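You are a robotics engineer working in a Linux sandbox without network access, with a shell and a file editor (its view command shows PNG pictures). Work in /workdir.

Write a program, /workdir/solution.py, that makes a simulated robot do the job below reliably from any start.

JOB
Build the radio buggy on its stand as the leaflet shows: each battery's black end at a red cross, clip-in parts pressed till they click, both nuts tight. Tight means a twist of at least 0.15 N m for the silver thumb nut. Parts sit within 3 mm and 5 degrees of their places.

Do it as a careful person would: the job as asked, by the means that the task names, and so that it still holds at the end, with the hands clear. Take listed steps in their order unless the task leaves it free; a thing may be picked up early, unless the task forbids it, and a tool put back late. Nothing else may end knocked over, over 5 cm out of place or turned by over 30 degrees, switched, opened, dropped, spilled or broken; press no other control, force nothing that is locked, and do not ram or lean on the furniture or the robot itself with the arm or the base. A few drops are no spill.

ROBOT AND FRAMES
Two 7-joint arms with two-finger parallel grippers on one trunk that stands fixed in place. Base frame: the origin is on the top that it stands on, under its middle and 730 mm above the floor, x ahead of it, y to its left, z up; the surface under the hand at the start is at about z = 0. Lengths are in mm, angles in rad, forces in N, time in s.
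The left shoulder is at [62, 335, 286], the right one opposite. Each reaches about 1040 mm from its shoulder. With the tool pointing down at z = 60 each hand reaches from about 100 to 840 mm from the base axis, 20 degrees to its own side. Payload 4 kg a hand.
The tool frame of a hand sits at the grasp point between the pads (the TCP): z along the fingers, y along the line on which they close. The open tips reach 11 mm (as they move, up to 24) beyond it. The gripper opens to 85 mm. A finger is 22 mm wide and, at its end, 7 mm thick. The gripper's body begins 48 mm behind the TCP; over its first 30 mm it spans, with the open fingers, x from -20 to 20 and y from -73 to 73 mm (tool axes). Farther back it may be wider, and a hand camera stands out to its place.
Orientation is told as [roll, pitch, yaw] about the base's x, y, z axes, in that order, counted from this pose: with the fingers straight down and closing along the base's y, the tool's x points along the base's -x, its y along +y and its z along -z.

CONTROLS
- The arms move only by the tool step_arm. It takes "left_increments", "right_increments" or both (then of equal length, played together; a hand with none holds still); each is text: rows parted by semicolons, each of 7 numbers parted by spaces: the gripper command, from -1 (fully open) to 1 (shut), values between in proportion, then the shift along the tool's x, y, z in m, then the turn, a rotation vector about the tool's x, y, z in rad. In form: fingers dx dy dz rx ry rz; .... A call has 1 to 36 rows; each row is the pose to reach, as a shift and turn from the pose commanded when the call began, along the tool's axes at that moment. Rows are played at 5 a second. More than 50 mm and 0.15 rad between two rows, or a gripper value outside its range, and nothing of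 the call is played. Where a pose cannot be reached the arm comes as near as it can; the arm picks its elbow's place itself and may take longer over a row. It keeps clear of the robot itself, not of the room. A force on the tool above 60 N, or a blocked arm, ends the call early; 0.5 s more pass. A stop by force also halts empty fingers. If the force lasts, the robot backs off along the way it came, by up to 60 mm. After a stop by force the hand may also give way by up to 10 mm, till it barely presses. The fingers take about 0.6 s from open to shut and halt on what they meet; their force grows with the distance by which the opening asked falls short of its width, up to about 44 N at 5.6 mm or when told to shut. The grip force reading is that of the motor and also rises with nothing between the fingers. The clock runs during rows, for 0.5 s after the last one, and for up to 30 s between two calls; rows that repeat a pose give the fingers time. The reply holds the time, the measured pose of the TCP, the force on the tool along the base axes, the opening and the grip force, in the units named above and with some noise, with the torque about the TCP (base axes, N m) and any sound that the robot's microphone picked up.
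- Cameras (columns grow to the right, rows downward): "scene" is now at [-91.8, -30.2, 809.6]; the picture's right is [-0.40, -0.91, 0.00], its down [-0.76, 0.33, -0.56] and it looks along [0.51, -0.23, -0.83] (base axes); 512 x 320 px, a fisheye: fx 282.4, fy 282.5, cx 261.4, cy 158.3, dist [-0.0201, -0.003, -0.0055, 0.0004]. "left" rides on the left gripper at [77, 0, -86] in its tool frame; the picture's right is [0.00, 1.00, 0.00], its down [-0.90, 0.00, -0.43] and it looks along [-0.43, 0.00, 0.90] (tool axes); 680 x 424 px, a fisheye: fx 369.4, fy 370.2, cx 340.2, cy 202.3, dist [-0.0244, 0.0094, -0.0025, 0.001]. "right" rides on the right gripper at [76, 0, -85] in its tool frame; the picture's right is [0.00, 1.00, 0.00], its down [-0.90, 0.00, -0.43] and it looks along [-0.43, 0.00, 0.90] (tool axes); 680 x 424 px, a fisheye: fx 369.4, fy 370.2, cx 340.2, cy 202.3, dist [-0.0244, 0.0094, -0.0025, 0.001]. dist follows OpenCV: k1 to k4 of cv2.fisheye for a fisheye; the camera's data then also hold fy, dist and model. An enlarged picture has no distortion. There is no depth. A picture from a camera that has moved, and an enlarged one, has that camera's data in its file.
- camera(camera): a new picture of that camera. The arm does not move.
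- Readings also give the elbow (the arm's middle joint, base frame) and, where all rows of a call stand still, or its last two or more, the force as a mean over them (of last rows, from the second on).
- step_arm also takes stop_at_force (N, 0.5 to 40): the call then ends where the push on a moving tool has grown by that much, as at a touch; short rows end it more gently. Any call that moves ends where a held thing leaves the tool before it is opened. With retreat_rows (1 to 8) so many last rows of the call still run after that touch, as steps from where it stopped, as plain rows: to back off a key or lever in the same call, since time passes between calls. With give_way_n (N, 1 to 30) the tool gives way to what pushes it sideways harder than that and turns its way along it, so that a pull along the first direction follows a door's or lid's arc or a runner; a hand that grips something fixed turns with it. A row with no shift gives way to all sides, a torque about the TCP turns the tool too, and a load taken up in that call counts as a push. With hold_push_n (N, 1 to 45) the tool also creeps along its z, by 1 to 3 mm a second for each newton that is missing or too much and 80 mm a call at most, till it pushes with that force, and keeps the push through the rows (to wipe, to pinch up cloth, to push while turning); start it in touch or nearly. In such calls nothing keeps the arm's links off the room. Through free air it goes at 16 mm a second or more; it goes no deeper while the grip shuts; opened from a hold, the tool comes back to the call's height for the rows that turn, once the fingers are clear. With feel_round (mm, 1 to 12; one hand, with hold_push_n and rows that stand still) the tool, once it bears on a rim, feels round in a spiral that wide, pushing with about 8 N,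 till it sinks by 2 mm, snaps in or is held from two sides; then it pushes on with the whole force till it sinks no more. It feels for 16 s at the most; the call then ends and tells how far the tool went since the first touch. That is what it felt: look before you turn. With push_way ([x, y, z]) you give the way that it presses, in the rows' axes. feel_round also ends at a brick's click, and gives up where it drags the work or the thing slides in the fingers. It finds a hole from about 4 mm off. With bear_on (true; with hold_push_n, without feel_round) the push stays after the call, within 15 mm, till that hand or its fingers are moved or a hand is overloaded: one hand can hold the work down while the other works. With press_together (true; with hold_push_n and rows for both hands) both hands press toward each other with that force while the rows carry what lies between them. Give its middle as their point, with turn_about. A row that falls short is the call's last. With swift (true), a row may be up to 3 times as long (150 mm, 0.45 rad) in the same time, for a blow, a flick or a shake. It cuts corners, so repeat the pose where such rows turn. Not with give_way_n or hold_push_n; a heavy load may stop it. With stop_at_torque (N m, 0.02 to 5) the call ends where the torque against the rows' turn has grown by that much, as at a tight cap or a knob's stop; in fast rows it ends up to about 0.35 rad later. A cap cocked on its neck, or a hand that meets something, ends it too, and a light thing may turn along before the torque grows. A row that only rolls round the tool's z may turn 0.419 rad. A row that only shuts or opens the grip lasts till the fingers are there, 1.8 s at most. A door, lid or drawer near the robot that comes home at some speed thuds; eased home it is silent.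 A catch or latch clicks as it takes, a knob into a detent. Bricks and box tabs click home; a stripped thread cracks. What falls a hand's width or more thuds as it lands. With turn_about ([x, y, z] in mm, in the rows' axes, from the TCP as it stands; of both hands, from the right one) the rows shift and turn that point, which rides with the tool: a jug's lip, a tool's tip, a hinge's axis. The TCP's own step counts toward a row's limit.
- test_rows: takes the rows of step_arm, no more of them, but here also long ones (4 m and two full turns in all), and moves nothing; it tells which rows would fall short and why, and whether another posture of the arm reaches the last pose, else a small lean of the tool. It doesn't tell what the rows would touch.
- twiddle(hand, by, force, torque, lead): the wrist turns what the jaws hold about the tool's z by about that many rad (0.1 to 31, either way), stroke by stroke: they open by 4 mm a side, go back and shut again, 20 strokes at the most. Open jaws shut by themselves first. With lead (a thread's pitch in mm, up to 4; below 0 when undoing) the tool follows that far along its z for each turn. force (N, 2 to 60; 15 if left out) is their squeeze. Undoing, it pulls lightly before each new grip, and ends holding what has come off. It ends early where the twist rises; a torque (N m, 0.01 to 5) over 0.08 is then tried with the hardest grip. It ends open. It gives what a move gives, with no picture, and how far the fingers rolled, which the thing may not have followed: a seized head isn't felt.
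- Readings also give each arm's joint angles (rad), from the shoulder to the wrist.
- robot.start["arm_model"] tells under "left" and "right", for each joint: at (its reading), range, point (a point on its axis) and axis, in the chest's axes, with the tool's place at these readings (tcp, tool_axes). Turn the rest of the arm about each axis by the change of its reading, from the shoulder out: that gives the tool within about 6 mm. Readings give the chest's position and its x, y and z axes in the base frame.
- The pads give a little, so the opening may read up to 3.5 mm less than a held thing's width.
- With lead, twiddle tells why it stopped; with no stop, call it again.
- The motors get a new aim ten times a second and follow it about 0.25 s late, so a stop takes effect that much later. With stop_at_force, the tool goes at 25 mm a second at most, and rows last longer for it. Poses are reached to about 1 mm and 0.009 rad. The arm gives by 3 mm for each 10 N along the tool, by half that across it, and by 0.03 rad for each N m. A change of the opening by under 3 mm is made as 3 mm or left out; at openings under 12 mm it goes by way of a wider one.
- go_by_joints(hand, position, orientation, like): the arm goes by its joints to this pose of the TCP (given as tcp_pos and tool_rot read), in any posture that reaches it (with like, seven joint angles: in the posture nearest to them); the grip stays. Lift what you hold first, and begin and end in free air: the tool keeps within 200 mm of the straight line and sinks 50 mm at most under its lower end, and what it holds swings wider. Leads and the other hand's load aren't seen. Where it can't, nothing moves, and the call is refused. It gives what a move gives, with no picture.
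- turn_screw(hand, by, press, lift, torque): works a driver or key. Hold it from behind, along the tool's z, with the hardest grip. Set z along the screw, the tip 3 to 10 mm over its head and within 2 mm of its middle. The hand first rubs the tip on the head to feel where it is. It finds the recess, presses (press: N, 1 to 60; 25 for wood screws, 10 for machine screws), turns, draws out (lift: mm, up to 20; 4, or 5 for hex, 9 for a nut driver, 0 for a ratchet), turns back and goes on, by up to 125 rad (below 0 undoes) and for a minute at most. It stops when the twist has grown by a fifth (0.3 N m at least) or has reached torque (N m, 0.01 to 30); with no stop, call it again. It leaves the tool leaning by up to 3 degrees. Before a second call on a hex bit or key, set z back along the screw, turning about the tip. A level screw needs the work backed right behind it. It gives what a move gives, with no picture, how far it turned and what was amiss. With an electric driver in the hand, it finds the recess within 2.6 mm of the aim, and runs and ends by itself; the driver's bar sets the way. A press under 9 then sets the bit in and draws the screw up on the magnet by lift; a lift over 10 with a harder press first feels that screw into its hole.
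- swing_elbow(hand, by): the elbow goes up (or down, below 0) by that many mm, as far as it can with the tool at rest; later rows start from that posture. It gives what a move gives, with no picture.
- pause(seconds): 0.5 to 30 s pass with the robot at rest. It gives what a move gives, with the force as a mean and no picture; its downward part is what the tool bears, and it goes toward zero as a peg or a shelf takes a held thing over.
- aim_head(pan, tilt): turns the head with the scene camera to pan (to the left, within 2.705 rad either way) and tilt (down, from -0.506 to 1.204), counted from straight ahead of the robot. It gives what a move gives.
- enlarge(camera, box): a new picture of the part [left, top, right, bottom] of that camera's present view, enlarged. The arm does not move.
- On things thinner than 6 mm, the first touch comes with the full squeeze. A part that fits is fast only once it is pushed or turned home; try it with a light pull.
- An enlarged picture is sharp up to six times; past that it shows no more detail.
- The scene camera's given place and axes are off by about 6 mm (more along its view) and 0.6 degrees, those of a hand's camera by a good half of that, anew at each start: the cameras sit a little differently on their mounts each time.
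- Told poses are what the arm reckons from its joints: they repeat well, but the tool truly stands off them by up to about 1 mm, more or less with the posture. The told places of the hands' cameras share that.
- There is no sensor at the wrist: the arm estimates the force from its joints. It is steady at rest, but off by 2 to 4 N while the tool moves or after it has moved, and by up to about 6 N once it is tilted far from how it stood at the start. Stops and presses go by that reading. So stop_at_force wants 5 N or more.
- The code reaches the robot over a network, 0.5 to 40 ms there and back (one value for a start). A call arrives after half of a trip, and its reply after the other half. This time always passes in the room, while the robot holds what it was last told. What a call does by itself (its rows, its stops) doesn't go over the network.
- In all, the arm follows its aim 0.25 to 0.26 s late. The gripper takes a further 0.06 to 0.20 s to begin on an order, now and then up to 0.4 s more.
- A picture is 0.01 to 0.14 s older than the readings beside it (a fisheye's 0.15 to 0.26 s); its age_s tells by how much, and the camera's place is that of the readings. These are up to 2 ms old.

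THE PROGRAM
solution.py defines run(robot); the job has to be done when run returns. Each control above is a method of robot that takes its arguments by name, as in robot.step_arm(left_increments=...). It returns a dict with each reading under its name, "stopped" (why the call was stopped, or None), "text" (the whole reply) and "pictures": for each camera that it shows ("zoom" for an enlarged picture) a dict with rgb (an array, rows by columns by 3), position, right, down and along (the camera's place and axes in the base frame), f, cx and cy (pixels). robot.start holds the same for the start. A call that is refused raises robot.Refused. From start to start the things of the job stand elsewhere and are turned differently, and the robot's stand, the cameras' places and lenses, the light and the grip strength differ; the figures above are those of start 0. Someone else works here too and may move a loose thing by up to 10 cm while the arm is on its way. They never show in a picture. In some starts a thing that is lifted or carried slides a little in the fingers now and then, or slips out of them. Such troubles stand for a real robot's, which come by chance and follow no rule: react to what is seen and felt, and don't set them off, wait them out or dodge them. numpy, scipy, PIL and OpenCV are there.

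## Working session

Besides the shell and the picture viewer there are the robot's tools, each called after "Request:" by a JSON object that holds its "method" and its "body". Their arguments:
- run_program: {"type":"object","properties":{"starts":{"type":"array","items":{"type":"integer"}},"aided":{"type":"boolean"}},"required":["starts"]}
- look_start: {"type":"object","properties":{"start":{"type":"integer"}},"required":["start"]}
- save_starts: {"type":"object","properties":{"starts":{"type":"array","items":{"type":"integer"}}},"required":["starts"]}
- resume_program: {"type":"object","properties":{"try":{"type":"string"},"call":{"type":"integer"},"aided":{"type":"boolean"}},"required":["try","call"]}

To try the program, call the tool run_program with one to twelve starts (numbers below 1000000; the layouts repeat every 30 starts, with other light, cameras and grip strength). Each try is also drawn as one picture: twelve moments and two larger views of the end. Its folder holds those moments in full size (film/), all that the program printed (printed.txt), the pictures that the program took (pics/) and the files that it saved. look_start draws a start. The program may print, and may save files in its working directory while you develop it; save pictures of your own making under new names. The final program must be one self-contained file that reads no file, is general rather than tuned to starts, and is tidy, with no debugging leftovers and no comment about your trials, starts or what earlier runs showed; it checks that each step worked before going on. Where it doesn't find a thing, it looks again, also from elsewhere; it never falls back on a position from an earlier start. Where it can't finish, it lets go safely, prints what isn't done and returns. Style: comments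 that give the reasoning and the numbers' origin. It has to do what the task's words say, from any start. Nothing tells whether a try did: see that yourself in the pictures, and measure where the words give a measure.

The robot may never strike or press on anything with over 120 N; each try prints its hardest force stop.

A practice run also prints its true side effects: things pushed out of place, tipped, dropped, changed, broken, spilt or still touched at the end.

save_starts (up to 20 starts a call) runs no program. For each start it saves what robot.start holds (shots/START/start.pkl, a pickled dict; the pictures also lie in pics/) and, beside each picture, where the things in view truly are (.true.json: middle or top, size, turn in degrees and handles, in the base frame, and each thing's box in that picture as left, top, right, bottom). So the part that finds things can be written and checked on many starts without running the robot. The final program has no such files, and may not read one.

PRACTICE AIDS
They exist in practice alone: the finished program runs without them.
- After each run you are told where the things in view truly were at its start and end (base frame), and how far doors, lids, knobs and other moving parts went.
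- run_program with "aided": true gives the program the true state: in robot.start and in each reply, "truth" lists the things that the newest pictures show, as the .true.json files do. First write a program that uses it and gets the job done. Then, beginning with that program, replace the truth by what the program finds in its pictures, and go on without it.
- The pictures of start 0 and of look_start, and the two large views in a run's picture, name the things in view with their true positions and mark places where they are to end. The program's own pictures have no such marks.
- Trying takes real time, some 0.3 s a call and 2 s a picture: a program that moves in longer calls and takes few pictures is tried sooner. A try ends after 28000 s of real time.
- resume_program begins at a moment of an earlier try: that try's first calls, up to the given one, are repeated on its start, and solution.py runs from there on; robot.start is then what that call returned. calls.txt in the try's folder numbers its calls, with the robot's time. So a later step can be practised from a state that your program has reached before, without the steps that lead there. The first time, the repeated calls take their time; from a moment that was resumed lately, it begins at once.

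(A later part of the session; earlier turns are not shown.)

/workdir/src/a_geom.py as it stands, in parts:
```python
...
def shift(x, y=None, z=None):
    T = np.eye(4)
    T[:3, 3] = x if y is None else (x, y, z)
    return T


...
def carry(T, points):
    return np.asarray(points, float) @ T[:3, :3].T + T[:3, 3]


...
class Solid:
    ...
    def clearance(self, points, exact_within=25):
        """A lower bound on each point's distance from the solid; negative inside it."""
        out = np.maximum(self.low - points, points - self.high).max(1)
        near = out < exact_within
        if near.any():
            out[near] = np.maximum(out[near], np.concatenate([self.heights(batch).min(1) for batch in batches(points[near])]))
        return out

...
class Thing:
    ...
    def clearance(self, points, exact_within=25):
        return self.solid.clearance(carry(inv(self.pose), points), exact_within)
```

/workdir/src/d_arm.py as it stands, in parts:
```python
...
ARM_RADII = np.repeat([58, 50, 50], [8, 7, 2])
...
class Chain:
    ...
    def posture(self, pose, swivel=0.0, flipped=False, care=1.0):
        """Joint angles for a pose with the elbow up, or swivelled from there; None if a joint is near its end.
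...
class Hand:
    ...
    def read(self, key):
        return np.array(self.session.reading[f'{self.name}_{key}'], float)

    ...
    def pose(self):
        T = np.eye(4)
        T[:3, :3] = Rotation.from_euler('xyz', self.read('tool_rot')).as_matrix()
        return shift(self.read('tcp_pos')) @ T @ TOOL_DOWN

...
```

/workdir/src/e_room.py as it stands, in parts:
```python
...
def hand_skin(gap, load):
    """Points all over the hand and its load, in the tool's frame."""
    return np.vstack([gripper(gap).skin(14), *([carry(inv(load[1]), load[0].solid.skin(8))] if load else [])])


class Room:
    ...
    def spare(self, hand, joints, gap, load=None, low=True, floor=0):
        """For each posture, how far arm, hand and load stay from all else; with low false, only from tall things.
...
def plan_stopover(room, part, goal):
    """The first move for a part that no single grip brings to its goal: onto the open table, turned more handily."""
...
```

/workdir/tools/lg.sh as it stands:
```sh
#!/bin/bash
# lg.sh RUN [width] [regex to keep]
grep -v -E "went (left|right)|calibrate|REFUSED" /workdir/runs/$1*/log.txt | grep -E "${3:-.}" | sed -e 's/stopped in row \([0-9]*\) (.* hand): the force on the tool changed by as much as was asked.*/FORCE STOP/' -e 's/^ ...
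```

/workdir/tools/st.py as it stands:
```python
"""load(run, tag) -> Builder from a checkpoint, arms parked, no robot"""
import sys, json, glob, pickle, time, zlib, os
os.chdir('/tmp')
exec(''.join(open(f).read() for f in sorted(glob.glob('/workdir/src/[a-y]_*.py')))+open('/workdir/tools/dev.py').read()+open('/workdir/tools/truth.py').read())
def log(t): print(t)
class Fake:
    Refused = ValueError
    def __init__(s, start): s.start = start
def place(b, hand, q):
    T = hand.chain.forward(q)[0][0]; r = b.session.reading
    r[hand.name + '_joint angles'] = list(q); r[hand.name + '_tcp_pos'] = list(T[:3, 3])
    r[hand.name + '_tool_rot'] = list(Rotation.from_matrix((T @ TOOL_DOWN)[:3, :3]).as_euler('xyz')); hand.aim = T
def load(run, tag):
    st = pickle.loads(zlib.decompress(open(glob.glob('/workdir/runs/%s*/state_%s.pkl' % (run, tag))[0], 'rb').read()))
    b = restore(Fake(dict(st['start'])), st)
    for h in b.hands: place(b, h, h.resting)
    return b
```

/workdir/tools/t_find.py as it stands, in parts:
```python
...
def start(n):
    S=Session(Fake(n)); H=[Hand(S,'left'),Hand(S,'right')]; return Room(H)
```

```bash
cd /workdir && sed -n 108,140p src/b_models.py; cat tools/offline.py; ls runs | tail -12; tools/lg.sh 035_start47 200 | tail -12;  tools/lg.sh 035_start11 200 | tail -8
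```

```text
                   box((-7.7, 7.7), (s * (y + 1), s * (y + 12.5)), (tip - 45, tip - 6.5), 'robot'),
                   prism(0, [(s * a, b) for a, b in ((y + 2, tip - 38), (y + 14, tip - 38), (y + 32, tip - 47),
                                                     (62 + y / 6, -66 - y / 2), (40, -96), (8, -80))], (-14, 14), 'robot'),
                   prism(0, [(s * a, b) for a, b in ((y + 1, tip - 46), (y + 14, tip - 40), (20, -84), (6, -80))],
                         (-19.7, 19.7), 'robot')]
    return pieces


def tip_reach(gap):
    """How far the finger tips stand beyond the TCP: 11 mm when open and 24 mm when shut, on links of 57.5 mm."""
    return np.sqrt(57.5 ** 2 - (gap / 2 - 5.7) ** 2) - 33.1


@functools.cache
def jaws(gap):
    """What a hand's camera sees of that hand."""
    return Solid(jaw_pieces(gap))


@functools.cache
def gripper(gap):
    """The whole hand: jaws, wrist, the camera on its stalk and the two housings."""
    return Solid(jaw_pieces(gap) + [
        lathe(2, [(-90, 38), (-190, 46)], 'robot', sides=8),
        prism(1, [(30, -112), (62, -90), (84, -82), (97, -108), (35, -128)], (-14, 14), 'robot'),
        box((30, 74), (-47, 47), (-163, -139), 'robot'), box((-52, -30), (-18, 18), (-124, -80), 'robot')])


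CHASSIS = Solid(chassis_pieces())
BATTERY_RACK = Solid([box((-30, 30), (-75, 75), (0, 10), 'wood')] + [
    box((s * 17, s * 23), (y + t * 6.3, y + t * 9.1), (10, 12.3), 'wood') for s in BOTH for t in BOTH for y in (-50, 0, 50)])
AERIAL_RACK = Solid([box((-22, 22), (-84.5, 135), (0, 10), 'wood'),
                     lathe(2, [(10, 7.7), (20, 7.7)], 'wood', sides=16), lathe(2, [(19, 5.9), (20.1, 5.9)], 'hole', sides=16),
import sys, json, glob, pickle, time
exec(''.join(open(f).read() for f in sorted(glob.glob('/workdir/src/[a-y]_*.py')))+open('/workdir/tools/truth.py').read())
np.set_printoptions(suppress=True, precision=2, linewidth=200)
class Fake:
    def __init__(s,n): s.start=pickle.load(open('/workdir/shots/%d/start.pkl'%n,'rb'))
def setup(n):
    S=Session(Fake(n)); H=[Hand(S,'left'),Hand(S,'right')]; room=Room(H)
    T=[]
    for f in glob.glob('/workdir/shots/%d/pics/*.true.json'%n):
        J=json.load(open(f)); T+=J if isinstance(J,list) else J['things']
    truth_room(room,T)
    for h in H: h.resting=room.parking(h)
    return room,H
032_start2
033_start1
034_start10
034_start17
034_start4
034_start7
035_start11
035_start18
035_start34
035_start40
035_start47
035_start8
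263 plan gearbox cover right 13.49 True 0.02 0.00 0
265 TROUBLE gearbox cover the right arm has no clear way
267 inspect gearbox cover cover(213,362,17)0.88
267 plan gearbox cover right 14.98 True 0.02 0.00 0
269 TROUBLE gearbox cover the right arm has no clear way
 Traceback (most recent call last):
 File "solution.py", line 2267, in run
 b.do_next(); checkpoint(b, str(15 - len(b.steps)))
 ~~~~~~~~~^^
 File "solution.py", line 1809, in do_next
 raise Trouble(f'the {step.kind.name} could not be fitted')
 <run_path>.Trouble: the gearbox cover could not be fitted
620 TROUBLE wing the right arm has no clear way
 Traceback (most recent call last):
 File "solution.py", line 2267, in run
 b.do_next(); checkpoint(b, str(15 - len(b.steps)))
 ~~~~~~~~~^^
 File "solution.py", line 1809, in do_next
 raise Trouble(f'the {step.kind.name} could not be fitted')
 <run_path>.Trouble: the wing could not be fitted
```

```bash
cd /workdir && cat src/f_find.py
```

```text
# ---------------------------------------------------------------- finding things

def tones(log):
    """Brightness and two measures of hue, from log colours."""
    return np.stack([log.mean(-1), log[..., 0] - log[..., 1], log[..., 1] - log[..., 2]], -1)


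TONES = tones(LOG_COLOURS).astype(np.float32)
TABLE, MAT, MIRROR, SILVER = map(PAINTS.index, ('table', 'mat', 'mirror', 'silver'))

# Gloss and shade change the strength of a hue far more than its kind; neutral paints take on some of the table's.
HUES = unit(TONES[:, 1:] + 0.15 * TONES[TABLE, 1:]).astype(np.float32)
SPREADS = (np.array([0.08, 0.04]) + np.linalg.norm(TONES[:, 1:], axis=1)[:, None] * (0.24, 0.06)).astype(np.float32)
SPREADS[[TABLE, MAT]] = 0.075, 0.05


def likeness(tone, paint):
    """From 0 to 1, how much each tone looks like the paint (one for all, or one each)."""
    bright, a, b = np.moveaxis(tone - TONES[paint], -1, 0)
    (c, s), (along, across) = HUES[paint].T, SPREADS[paint].T
    hue = ((a * c + b * s) / along) ** 2 + ((a * s - b * c) / across) ** 2
    # Shadows darken more than highlights brighten, and brightness alone rules nothing out.
    shade = (bright / np.where((paint == TABLE) & (bright > 0), 0.45, 0.65)) ** 2
    return np.exp(-0.5 * (hue + np.minimum(shade, 5))).astype(np.float32)


def odds(likely, unlikely):
    """From -1 to 1, how much better one likeness is than another."""
    return np.log((likely + 0.05) / (unlikely + 0.05)) / 3


class TopView:
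    """Pictures from one place, laid out in square cells on the table's plane."""

    def __init__(self, views, low, high, step):
        self.views, self.eye, self.low, self.step = views, views[0].pose[:3, 3], np.array(low[:2], float), step
        self.points = np.stack(np.meshgrid(*(np.arange(a, b, step) for a, b in zip(low[:2], high)), [0], indexing='ij'), -1)[:, :, 0]
        rgb, inside = np.ones(self.points.shape, np.float32), np.zeros(self.points.shape[:2])
        for view in views:
            pixels = view.pixels(self.points)
            depth = np.minimum(pixels, view.size - 1 - pixels).min(-1)
            better = depth > inside
            rgb[better], inside[better] = np.exp(sample(view.log, pixels)[better]) - 6, depth[better]
        self.seen = inside > 0
        # The table is the white card: the commonest colour that is yellowish under any of the room's lights.
        tone = tones(np.log(rgb[self.seen] + 6))
        wooden = rgb[self.seen][(tone[:, 2] > 0.12) & (np.abs(tone[:, 1] - 0.08) < 0.18)]
        if len(wooden) > 0.2 * len(tone):
            grey = wooden.mean(1, keepdims=True)
            views[0].mount.gains = COLOURS['table'] / np.median(wooden / grey, axis=0) / np.percentile(grey, 60)
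        self.tone = tones(np.log(rgb * views[0].mount.gains + 6)).astype(np.float32)
        self.likeness = functools.cache(lambda paint: likeness(self.tone, paint))
        # A green mat covers one end of the table. It differs from the green clamp by its size.
        span = (int(90 / step),) * 2
        mat = cv2.dilate((cv2.blur(self.likeness(MAT) * self.seen, span) > 0.25).astype(np.uint8), np.ones(span))
        self.bare = np.maximum(self.likeness(TABLE), mat * self.likeness(MAT))
        self.ground = self.bare.copy()

    def mask(self, room):
        """Leaves out what robot and furniture hide and what is off the table, with a few millimetres to spare."""
        coarse, screens = self.points[2::5, 2::5], room.screens(self.eye)
        hidden = np.any([thing.cast(self.eye, coarse.reshape(-1, 3) - self.eye)[0] < 1 for thing in screens], axis=0)
        hidden = cv2.dilate(hidden.reshape(coarse.shape[:2]).astype(np.uint8), np.ones((3, 3)))
        self.seen &= cv2.resize(hidden, self.seen.shape[::-1]) == 0
        for view in self.views:
            view.cover = screens
        if room.table is not None:
            self.seen &= ((self.points[..., :2] > room.table[0] + 6) & (self.points[..., :2] < room.table[1] - 6)).all(-1)

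    def cells(self, points):
        """The cells in line with the points and the eye."""
        spread = self.eye[2] / np.maximum(self.eye[2] - points[..., 2:], 0.2 * self.eye[2])
        return np.round((self.eye[:2] + (points[..., :2] - self.eye[:2]) * spread - self.low) / self.step).astype(int)

    def lifted(self, point, z):
        """The point of the same line of sight at another height."""
        return self.eye + (point - self.eye) * (self.eye[2] - z) / (self.eye[2] - point[2])

    def stencil(self, thing):
        """The thing drawn in cells: its first cell, and from there on its paint in each, or -1."""
        spacing = round(0.6 * self.step, 1)
        points = carry(thing.pose, thing.solid.skin(spacing))
        order = np.argsort(points[:, 2])        # along a line of sight, the highest point is the nearest
        cells = self.cells(points[order])
        first = cells.min(0)
        paints = np.full(cells.max(0) - first + 1, -1, np.int8)
        paints[tuple((cells - first).T)] = thing.solid.skin_paints(spacing)[order]
        if abs(thing.pose[2, 2]) < 0.7:     # on its side, a nut mirrors the ceiling in its rim and the table in its face
            paints = np.select([paints == MIRROR, paints == SILVER], [SILVER, MIRROR], paints)
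        return first, paints

    def covered(self, thing):
        """The seen cells that the thing covers, its paint in each, and what share of it they are."""
        first, paints = self.stencil(thing)
        cells = np.argwhere(paints >= 0) + first
        paints = paints[paints >= 0]
        shown = self.shows_cells(cells)
        return tuple(cells[shown].T), paints[shown], shown.mean()

    def shows_cells(self, cells):
        within = ((cells >= 0) & (cells < self.seen.shape)).all(-1)
        return within & self.seen[tuple((cells * within[..., None]).T)]

    def explain(self, thing):
        """Makes a known thing part of the background, so that nothing else is seen in it."""
        rays = self.points[::2, ::2] - self.eye
        near = np.linalg.norm(np.cross(unit(rays), thing.middle - self.eye), axis=2) < thing.solid.radius
        if near.any():
            reach, paints = thing.cast(self.eye, rays[near])
            for paint in np.unique(paints[reach < np.inf]):
                area = np.zeros(self.seen.shape, np.uint8)
                area[::2, ::2][near] = (paints == paint) & (reach < np.inf)
                area = cv2.dilate(area, np.ones((5, 5))) > 0
                self.ground[area] = np.maximum(self.ground[area], self.likeness(paint)[area])

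    def judge(self, thing):
        cells, paints, share = self.covered(thing)
        score = odds(likeness(self.tone[cells], paints), self.ground[cells]).sum()
        clear = odds(0.6, likeness(TONES[paints], TABLE)).clip(0).sum()
        first, paints = self.stencil(thing)
        area = np.pad(paints >= 0, 4).astype(np.uint8)
        ring = np.argwhere(cv2.dilate(area, np.ones((7, 7))) > cv2.dilate(area, np.ones((3, 3)))) + first - 4
        strange = self.ground[tuple(ring[self.shows_cells(ring)].T)] < 0.08
        return (score - 0.5 * strange.sum()) * self.step ** 2, score / (clear + 1), share, strange.sum() / (len(strange) + 1)

    def evidence(self, paint, first, shape):
        """For a block of cells, how much each speaks for the paint; nothing where it is not seen."""
        out = np.zeros(shape, np.float32)
        low, high = np.clip([first, first + shape], 0, self.seen.shape)
        block = np.s_[low[0]:high[0], low[1]:high[1]]
        if (high > low).all():
            a, b = low - first, high - first
            out[a[0]:b[0], a[1]:b[1]] = odds(self.likeness(paint)[block], self.ground[block]) * self.seen[block]
        return out

    def spots(self, solid, least):
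        """The middles of unexplained patches in the solid's colours, of at least this area, the largest first."""
        whole = np.zeros(2, int), self.seen.shape
        best = np.max([self.evidence(paint, *whole) for paint in set(solid.paints)], axis=0)
        reach = int(0.8 * solid.radius / self.step)
        area = cv2.boxFilter(cv2.medianBlur(best.clip(0), 3), -1, (2 * reach + 1,) * 2, normalize=False, borderType=cv2.BORDER_CONSTANT)
        area = cv2.GaussianBlur(area, (0, 0), reach / 3) * self.step ** 2
        peaks = (area >= cv2.dilate(area, np.ones((reach + 1,) * 2))) & (area > least)
        return self.points[peaks][np.argsort(-area[peaks])][:10]

    def slid(self, solid, pose, reach):
        """The best place for the solid within reach of the pose, at that height and turn; with its score."""
        first, paints = self.stencil(Thing(solid, pose))
        border = int(reach / self.step) + 1
        scores = sum(cv2.matchTemplate(self.evidence(paint, first - border, np.add(paints.shape, 2 * border)),
                                       (paints == paint).astype(np.float32), cv2.TM_CCORR) for paint in np.unique(paints[paints >= 0]))
        move = (np.array(np.unravel_index(scores.argmax(), scores.shape)) - border) * self.step
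        return scores.max(), shift(*move * (1 - carry(pose, solid.middle)[2] / self.eye[2]), 0) @ pose

    def match(self, solid, lyings, spot, level=0, keep=1):
        """The likeliest few distinct poses for the solid near the spot, lying on a surface of this height."""
        found = []
        for lying in lyings:
            middle = carry(lying, solid.middle)
            at = self.lifted(spot, level + middle[2]) - middle
            found.append(self.slid(solid, shift(at) @ lying, 0.6 * solid.radius + 6))
        found.sort(key=lambda item: -item[0])
        chosen = []
        for score, pose in found:
            new = all(apart(pose, other)[1] > 0.6 or pose[2, :3] @ other[2, :3] < 0.98 for other in chosen)
            if len(chosen) < keep and score > 0.7 * found[0][0] and new:
                middle = shift(carry(pose, solid.middle))
                turns = (middle @ turn(Z * yaw) @ inv(middle) @ pose for yaw in (0, -0.05, 0.05, -0.1, 0.1))
                chosen.append(max((self.slid(solid, near, 4 * self.step) for near in turns), key=lambda item: item[0])[1])
        return chosen

    def fixture(self, solid, yaws, height=0, spots=None):
        """The best match for a large thing that stands upright, or None."""
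        lyings = [shift(height * Z) @ turn(Z * yaw) for yaw in yaws]
        spots = self.spots(solid, 1500)[:4] if spots is None else spots
        found = [Thing(solid, pose) for spot in spots for pose in self.match(solid, lyings, spot, keep=2)]
        found = [thing for thing in found if self.judge(thing)[1] > 0.3]

        def merit(thing):
            support = fit(self.views, thing, [], (5, 5, 0.05, 0.0005, 0.0005, 0.03), (2 * self.step + 2, 2.5, 1.2))
            score, _, _, strange = self.judge(thing)
            return score * ((support + 0.3) * (1 - strange)) ** 2

        return max(found, key=merit, default=None)


def find_room(room, views):
    """Finds table, walls, leaflet, chassis and racks in the head's pictures."""
    del room.furniture[1:]
    room.table = None
    top = TopView(views, (-300, -900), (900, 900), 3)
    top.mask(room)
    bare = top.points[cv2.morphologyEx((top.bare * top.seen > 0.5).astype(np.uint8), cv2.MORPH_OPEN, np.ones((9, 9))) > 0, :2]
    room.table = bare.min(0), bare.max(0)
    # The leaflet faces the robot. Its pictures must not be taken for things, so it comes first; and its
    # printed lines would mislead a fit by edges, so it goes by colour alone.
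    coarse = TopView(views, *room.table, 6)
    coarse.mask(room)
    lyings = [turn(Z * yaw) for yaw in np.arange(-0.8, 0.81, 0.2)]
    found = [Thing(LEAFLET, pose) for spot in coarse.spots(LEAFLET, 1500)[:4] for pose in coarse.match(LEAFLET, lyings, spot)]
    room.furniture += sorted(found, key=lambda thing: coarse.judge(thing)[0] * coarse.judge(thing)[1] ** 2)[-1:]
    top.mask(room)
    found = []
    for solid, height in ((CHASSIS, DECK), (BATTERY_RACK, 0), (AERIAL_RACK, 0)):
        found.append(top.fixture(solid, STEPS, height))
        if found[-1] is not None:
            top.explain(found[-1])
    room.chassis, room.racks = found[0], list(filter(None, found[1:]))
    # The table stands in a corner. From 780 mm along the back wall, a window sill juts 65 mm out of it.
    # What is far behind the robot has not been seen, so that counts as a wall too.
    back, left = room.table[1]
    room.furniture += [Thing(Solid([box(*spans, 'robot')]), np.eye(4)) for spans in (
        ((-400, 1000), (left, left + 300), (0, 1200)), ((back, back + 300), (-1200, 1200), (0, 1200)),
        ((back - 65, back + 300), (-1200, left - 780), (165, 275)), ((-800, -450), (-1200, 1200), (0, 1200)))]


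def top_view(room, view, point, reach):
    """A hand's picture of the table within reach of the point."""
    top = TopView([view], point - reach, point + reach, round(max(0.8, reach / 170), 1))
    top.mask(room)
    return top


def lying_doubt(part, shift_, turn_):
    """How a part that lies on a level surface may be off."""
    spins = part.kind.round_about is not None and abs(part.pose[2, :3] @ part.kind.round_about) > 0.9
    return shift_, shift_, 0.3, 0.004, 0.004, 0.001 if spins else turn_


def find_parts(top, room, wanted, guesses):
    """Parts of the wanted kinds in the view. The clearest match is taken first, and nothing else is seen in its place."""
    wanted, matches, found = list(wanted), [], []
    for kind in dict.fromkeys(wanted):
        for spot in top.spots(kind.solid, 60):
            level = room.level(top.lifted(spot, 20))
            matches += [Part(kind, pose) for pose in top.match(kind.solid, kind.lyings, spot, level, keep=5)]
    matches = [part for part in matches if top.judge(part)[1] > 0.15] + list(guesses)
    for part in matches:
        part.support = fit(top.views, part, room.things, lying_doubt(part, 2, 0.05), (3, 1.5, 0.8))
    while True:
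        judged = [(*top.judge(part), part) for part in matches if part.kind in wanted]
        if DBG: print(*['%s s%.0f q%.2f v%.2f r%.2f E%.2f %s' % (p.kind.name, a, b, c, d, p.support, p.middle.round()) for a, b, c, d, p in judged], '', sep='\n')  #DEV
        judged = [(max(score, 50) * part.support ** 3 * (1.3 if part.lies_as_usual else 1), part)
                  for score, quality, share, strange, part in judged
                  if (quality > 0.2 and score > 100 or part in guesses) and (share > 0.6 or score > 2500) and strange < 0.45
                  and part.support > part.kind.least_support]
        if not judged:
            return found
        best = max(judged, key=lambda item: item[0])[1]
        best.info = *top.judge(best), best.support  #DEV
        matches = [part for _, part in judged if not part.overlaps(best)]
        wanted.remove(best.kind)
        top.explain(best)
        found.append(best)


def examine(room, top, wanted, guesses=()):
    """Brings the room's list of loose parts up to date with the view; returns those found in it."""
    guesses = [*guesses, *(Part(AERIAL, rack.pose @ shift(12 * Z)) for rack in room.racks if rack.solid is AERIAL_RACK)]
    # A part that is only half in sight keeps the pose that it has; the others have to be found anew.
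    guesses += [part for part in room.parts if top.covered(part)[2] > 0.75]
    room.parts = [part for part in room.parts if part not in guesses]
    for thing in room.things:
        top.explain(thing)
    found = find_parts(top, room, wanted, [part for part in guesses if not any(part.overlaps(other) for other in room.parts)])
    room.parts = [part for part in room.parts if not any(part.overlaps(other) for other in found)] + found
    return found


def settle(part, views, others):
    """Fits a part that may be leaning on something, by two views and from many first guesses."""
    dice, centred = np.random.default_rng(0), shift(part.solid.middle)
    level, sight = part.pose, unit(part.middle - views[0].pose[:3, 3])
    part.support = fit(views, part, others, lying_doubt(part, 2, 0.05))
    to_beat = part.support + 0.04
    for k in range(24):
        if part.support > 0.88:
            break
        twist = np.r_[-sight * dice.normal(3, 6), dice.normal(0, (0.2, 0.2, 0.05))] * (k > 0)
        tried = Thing(part.solid, nudged(level @ centred, twist) @ inv(centred))
        support = fit(views, tried, others, (6, 6, 8, 0.15, 0.15, 0.1), (6, 3, 1.5, 0.7))
        if support > to_beat and carry(tried.pose, part.solid.corners)[:, 2].min() > -2:
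            part.pose, part.support, to_beat = tried.pose, support, support
```

```bash
cd /workdir && tools/lg.sh 035_start47 200 | grep -n -E 'CHECKPOINT|plan|TROUBLE|went' | tail -42 | head -24; echo; tools/lg.sh 035_start11 200 | awk '/CHECKPOINT 14/{f=1} f' | head -14; tools/lg.sh 035_start47 250 | head -5
```

```text
33: CHECKPOINT 0 call 154 cpu 195 mem 418
35:156 plan motor right 2.08 False 0.26 0.26 1
40:177 plan motor left 4.14 True 1.05 0.52 1
52: CHECKPOINT 1 call 206 cpu 537 mem 578
54:209 plan rear axle left 1.51 True 0.00 0.00 0
64: CHECKPOINT 2 call 228 cpu 551 mem 578
66:231 plan gearbox cover right 2.14 True 0.03 0.00 0
67:233 TROUBLE gearbox cover the right arm has no clear way
69:235 plan gearbox cover right 3.01 True 0.03 0.00 0
70:237 TROUBLE gearbox cover the right arm has no clear way
72:239 plan gearbox cover right 4.53 True 0.03 0.00 0
73:241 TROUBLE gearbox cover the right arm has no clear way
75:243 plan gearbox cover right 6.00 True 0.03 0.00 0
76:245 TROUBLE gearbox cover the right arm has no clear way
78:247 plan gearbox cover right 7.53 True 0.03 0.00 0
79:249 TROUBLE gearbox cover the right arm has no clear way
81:251 plan gearbox cover right 9.03 True 0.02 0.00 0
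82:253 TROUBLE gearbox cover the right arm has no clear way
84:255 plan gearbox cover right 10.51 True 0.02 0.00 0
85:257 TROUBLE gearbox cover the right arm has no clear way
87:259 plan gearbox cover right 12.01 True 0.02 0.00 0
88:261 TROUBLE gearbox cover the right arm has no clear way
90:263 plan gearbox cover right 13.49 True 0.02 0.00 0
91:265 TROUBLE gearbox cover the right arm has no clear way

 CHECKPOINT 14 call 568 cpu 609 mem 560
573 inspect wing wing(207,-148,11)0.90
573 plan wing right 2.48 False 1.04 0.79 1
575 TROUBLE wing the right arm has no clear way
578 inspect wing wing(207,-148,11)0.89
578 plan wing right 3.98 False 1.04 0.79 1
580 TROUBLE wing the right arm has no clear way
583 inspect wing wing(207,-148,11)0.89
583 plan wing right 4.51 False 1.04 0.79 1
585 TROUBLE wing the right arm has no clear way
588 inspect wing wing(207,-148,11)0.90
588 plan wing right 5.48 False 1.04 0.79 1
590 TROUBLE wing the right arm has no clear way
593 inspect wing wing(207,-148,11)0.90
7 room (array([-186, -900]), array([627, 444])) (array([202.77, -147.42, 32.15]), np.float64(-90.0)) (array([333.56, 102.7 , 0.]), np.float64(0.0)) (array([341.62, -442.97, 0.]), np.float64(-0.0)) (array([398.73, -190.1 , 0.]), np.float64(3.0))
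17 room (array([-186, -900]), array([630, 444])) (array([202.63, -147.36, 32.14]), np.float64(-90.0)) (array([333.55, 102.82, -0.01]), np.float64(0.0)) (array([341.43, -442.76, -0.13]), np.float64(-1.0)) (array([398.73, -190.1 , 0.]), np.float64(3.0)
33 mount 4 [2.46 -0.17 2.1] [0.14 0.22 0.05] [209.79 -149.11 31.87] [0.02 0.01 -89.5]
46 mount 4 [3.37 0.94 -2.35] [0.16 -0.21 -0.06] [210.21 -149.8 31.93] [0.02 0.01 -89.93]
49 rack [339.17 97.27 -0.] -179.44
```

```bash
cd /workdir && cat > /tmp/t1.py <<'E'
exec(open('/workdir/tools/st.py').read())
b=load('035_start11',14); room=b.room
print(room.table, room.chassis.pose[:3,3], room.parts[0].pose)
part=room.parts[0]; step=b.steps[0]; goal=room.chassis.pose@step.place
t=time.time(); p=plan_stopover(room,part,goal); print(time.time()-t, p.hand.name,p.cost)
tool=p.start@p.grip; print(tool)
h=p.hand
j,c=room.posture(h,[tool@shift(-55*Z),tool,shift(40*Z)@tool],34,margin=6,care=0.3); print(j,c)
print('spare low',room.spare(h,j[None],34), 'high', room.spare(h,j[None],34,low=False))
tools,balls=h.balls(j); print(balls[0], ARM_RADII)
skin=carry(tools[0],hand_skin(34,None))
for t in (*room.furniture,*room.feet,*room.things): print(t.middle, t.clearance(skin).min(), (t.clearance(balls[0],120)-ARM_RADII).min())
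print(h.resting, h.chain.limit)
E
OMP_NUM_THREADS=1 timeout 550 python3 /tmp/t1.py
```

```text
(array([ -76.81, -891.29]), array([736.19, 530.71])) [310.76 -50.26  32.09] [[   0.25    0.12    0.96  176.4 ]
 [  -0.04    0.99   -0.12 -144.17]
 [  -0.97   -0.01    0.26    2.84]
 [   0.      0.      0.      1.  ]]
245.08625555038452 right 2.84949851219743
[[   0.5    -0.12    0.86  184.24]
 [  -0.05   -0.99   -0.11 -144.98]
 [   0.86    0.01   -0.5    23.33]
 [   0.      0.      0.      1.  ]]
[ 2.81  1.18  0.74  2.34  0.05  0.58 -2.35] 0.5235917154947916
spare low [21.45] high [24.5]
[[ -13.45 -303.2   316.63]
 [ -55.55 -288.06  334.3 ]
 [ -97.65 -272.93  351.98]
 [-139.75 -257.8   369.65]
 [-181.86 -242.67  387.33]
 [-223.96 -227.54  405.  ]
 [-266.06 -212.41  422.68]
 [-308.16 -197.28  440.35]
 [-281.55 -183.06  404.1 ]
 [-256.41 -169.63  369.86]
 [-231.27 -156.21  335.62]
 [-206.14 -142.78  301.38]
 [-181.   -129.35  267.15]
 [-155.87 -115.92  232.91]
 [-130.73 -102.5   198.67]
 [ -90.93 -107.52  175.3 ]
 [ -51.14 -112.55  151.93]] [58 58 58 58 58 58 58 58 50 50 50 50 50 50 50 50 50]
[-269.    0.  500.] 25.07882641852983 24.496124267578125
[601.46 -91.43 132.5 ] 342.13702616748424 478.4723384609224
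[301.19 680.71 600.  ] 593.5292318976594 583.2109277105097
[886.19   8.71 600.  ] 573.2044257138599 691.6318784513765
[ 853.69 -720.29  220.  ] 508.2044257138599 626.6318784513765
[-623.81    8.71  600.  ] 396.58771193271036 82.65317664854484
[ 59.97 330.32 170.  ] 321.9251640443424 311.60685985719266
[  60.23 -329.68  170.  ] 65.41522667997458 -48.76507568359375
[310.69 -50.21  79.39] 93.66277350334724 211.61188161720975
[441.83 197.21   6.17] 251.9304797336212 372.2155553908732
[ 451.36 -318.6    12.04] 265.51458895766393 384.72599697551385
[ 208.08 -147.99   11.25] 22.181068420410156 136.27225355903258
[-0.49  0.07 -0.    1.91  0.    1.16  1.24] [[-3.05  3.05]
 [-2.2   2.2 ]
 [-3.05  3.05]
 [ 0.03  2.53]
 [-3.05  3.05]
 [-2.04  2.04]
 [-3.05  3.05]]
```

```bash
cd /workdir && tools/lg.sh 035_start8 220 | awk '/CHECKPOINT 5/{f=1} f' | cut -c1-220 | tail -32; tools/lg.sh 035_start8 250 | head -2
```

```text
 CHECKPOINT 5 call 234 cpu 195 mem 490
237 inspect battery battery(400,194,6)0.83 battery(392,167,6)0.75
237 plan battery left 1.27 True 0.00 0.00 1
240 approach 0.84 1.17 0.00 2.18
243 grasp False 0.00 14 [-0.1 0.19 0.27] [-1. 2. -1.]
245 TROUBLE battery the fingers missed it
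248 inspect battery battery(399,194,6)0.82
248 plan battery left 0.11 True 0.01 0.00 1
251 approach 0.88 1.76 0.00 3.49
254 grasp False 14.00 14 [0.49 0.29 0.4] [0.7 4.2 -0.3]
256 in hand [0.91 0.93 0.92 0.93] [0. 0. 0.] [0. -0. 0.]
261 in hand [0.73 0.76 0.76 0.76] [0. 0. 0.] [0. -0. 0.]
261 buggy 0.85 [0.98 1.25 0.51] 0.01
261 line up [-1.37 1.36 19.37] [0.12 -0.06 -0.14]
263 down False [-0.27 1.06 3.27] [-0.9 6.1 3.5]
267 buggy 0.88 [0.38 0.8 0.14] 0.23
267 placed 0.88 [-0.28 -0.11 -0.51] 0.86 4.00
270 <step_arm> heard: snap | FORCE STOP
271 pressed 27 [1.01 -0.57 -1.07] [-3.2 9.5 27.]
273 buggy 0.86 [0.41 -0.07 0.34] 0.25
273 placed 0.87 [-0.01 -0.28 -0.68] 0.87 0
 CHECKPOINT 6 call 274 cpu 239 mem 490
277 inspect battery battery(615,249,6)0.79
277 TROUBLE battery there is no way to grip it
7 room (array([-75, -900]), array([735, 633])) (array([312.1 , 50.4 , 31.88]), np.float64(-90.0)) (array([444.17, 297.83, 0.03]), np.float64(180.0)) (array([449.67, -241.83, 0.27]), np.float64(0.0)) (array([521.45, 9.83, 0.]), np.float64(-3.0))
16 room (array([-75, -900]), array([738, 633])) (array([312.17, 50.48, 31.9]), np.float64(-90.0)) (array([444.02, 296.73, 0.05]), np.float64(-1.0)) (array([450.02, -241.93, 0.05]), np.float64(-0.0)) (array([521.45, 9.85, 0.]), np.float64(-3.0))
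```

```bash
cd /workdir && cat tools/shown.py; python3 tools/shown.py 035_start8 237,240,277 2>&1 | tail -3; tools/lg.sh 035_start8 300 | grep -E 'search' | head -12; ls runs/035_start8 | grep -v '^n0' | head -20
```

```text
"""shown.py run [calls...]: sheet of noted views with model edges"""
exec(open('/workdir/tools/meas.py').read())
def unname(s): return eval(s) if isinstance(s, str) else Solid(s)
def load_note(f):
    d=pickle.load(open(f,'rb')); T=d['told']; m=Mount(); m.offset=d['mount']
    v=View(dict(rgb=cv2.imdecode(d['jpg'],1),position=T[:3,3],right=T[:3,0],along=T[:3,2],f=d['f'],cx=d['centre'][0]+.5,cy=d['centre'][1]+.5),m)
    v.cover=[Thing(Solid(p),T) for p,T in d['cover']]
    v.things=[Thing(unname(s),T) for s,T in d['things']]
    v.room=[Thing(unname(s),T) for s,T in d['room']]
    v.others=[t for t in v.room if not any(t.solid is u.solid and np.linalg.norm(t.middle-u.middle)<12 for u in v.things)]
    v.text=d['text']; return v
def notes(run,calls):
    fs=sorted(glob.glob('/workdir/runs/%s*/n[0-9]*.pkl'%run),key=lambda f:[int(x) for x in f.split('/n')[-1][:-4].split('_')])
    by={int(f.split('/n')[-1][:4]):f for f in fs}
    return [by[c] for c in (calls or by)]
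if __name__=='__main__' and sys.argv[0].endswith('shown.py'):
    a=sys.argv[2:]; raw='raw' in a; a=[int(x) for x in a if x!='raw']
    ims=[]
    for f in notes(sys.argv[1],a):
        v=load_note(f); im=overlay(v,[] if raw else v.things,others=v.others)
        cv2.putText(im,f.split('/n')[-1][:4]+' '+v.text[:22],(5,22),0,0.7,(0,255,255),2); ims.append(im)
    n=len(ims); cols=1 if n==1 else 2 if n<=4 else 3 if n<=9 else 4 if n<=16 else 6
    sheet(ims,cols,sc=min(1,2.2/cols))
    a=sys.argv[2:]; raw='raw' in a; a=[int(x) for x in a if x!='raw']
                                       ~~~^^^
ValueError: invalid literal for int() with base 10: '237,240,277'
54 search [322.07 40.33 0.] 894 nut(398,-103,14)0.92 nut(254,-104,14)0.93 battery(393,168,6)0.89 battery(400,196,7)0.86 motor(218,-1,7)0.90
56 search [262.07 310.33 0.] 799 front(293,365,23)0.87 rear(197,204,22)0.82 axle(289,476,11)0.83 battery(391,169,6)0.78
59 search [232.07 -199.67 0.] 706 body(66,-144,17)0.94 receiver(279,-221,8)0.99 nut(251,-106,14)0.97 nut(397,-104,14)0.93
63 search [52.07 130.33 0.] 664 rear(197,205,22)0.81 motor(215,-1,7)0.88
66 search [532.07 370.33 0.] 578 cover(526,288,15)0.80 battery(614,250,6)0.57
69 search [472.07 -349.67 0.] 477 bumper(587,-268,7)1.00 wing(388,-345,11)0.93 aerial(451,-244,57)0.90
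71 search [172.07 -529.67 0.] 373
74 search [142.07 520.33 0.] 317 axle(287,476,11)0.80
77 search [502.07 -619.67 0.] 211
81 search [-7.93 -199.67 0.] 200 body(66,-144,16)0.88
85 search [442.07 550.33 0.] 177 axle(289,474,11)0.76
88 search [472.07 40.33 0.] 169 nut(398,-104,14)0.94 battery(392,167,7)0.92 battery(398,196,6)0.84
fault.txt
log.txt
pics
printed.txt
solution.py
state_0.pkl
state_1.pkl
state_2.pkl
state_3.pkl
state_4.pkl
state_5.pkl
state_6.pkl
```

```bash
cd /workdir && python3 tools/shown.py 035_start8 88 237 240 277 2>&1 | tail -3; ls runs/035_start8/pics | tail -3
```

```text
311_zoom.png
316_zoom.json
316_zoom.png
```

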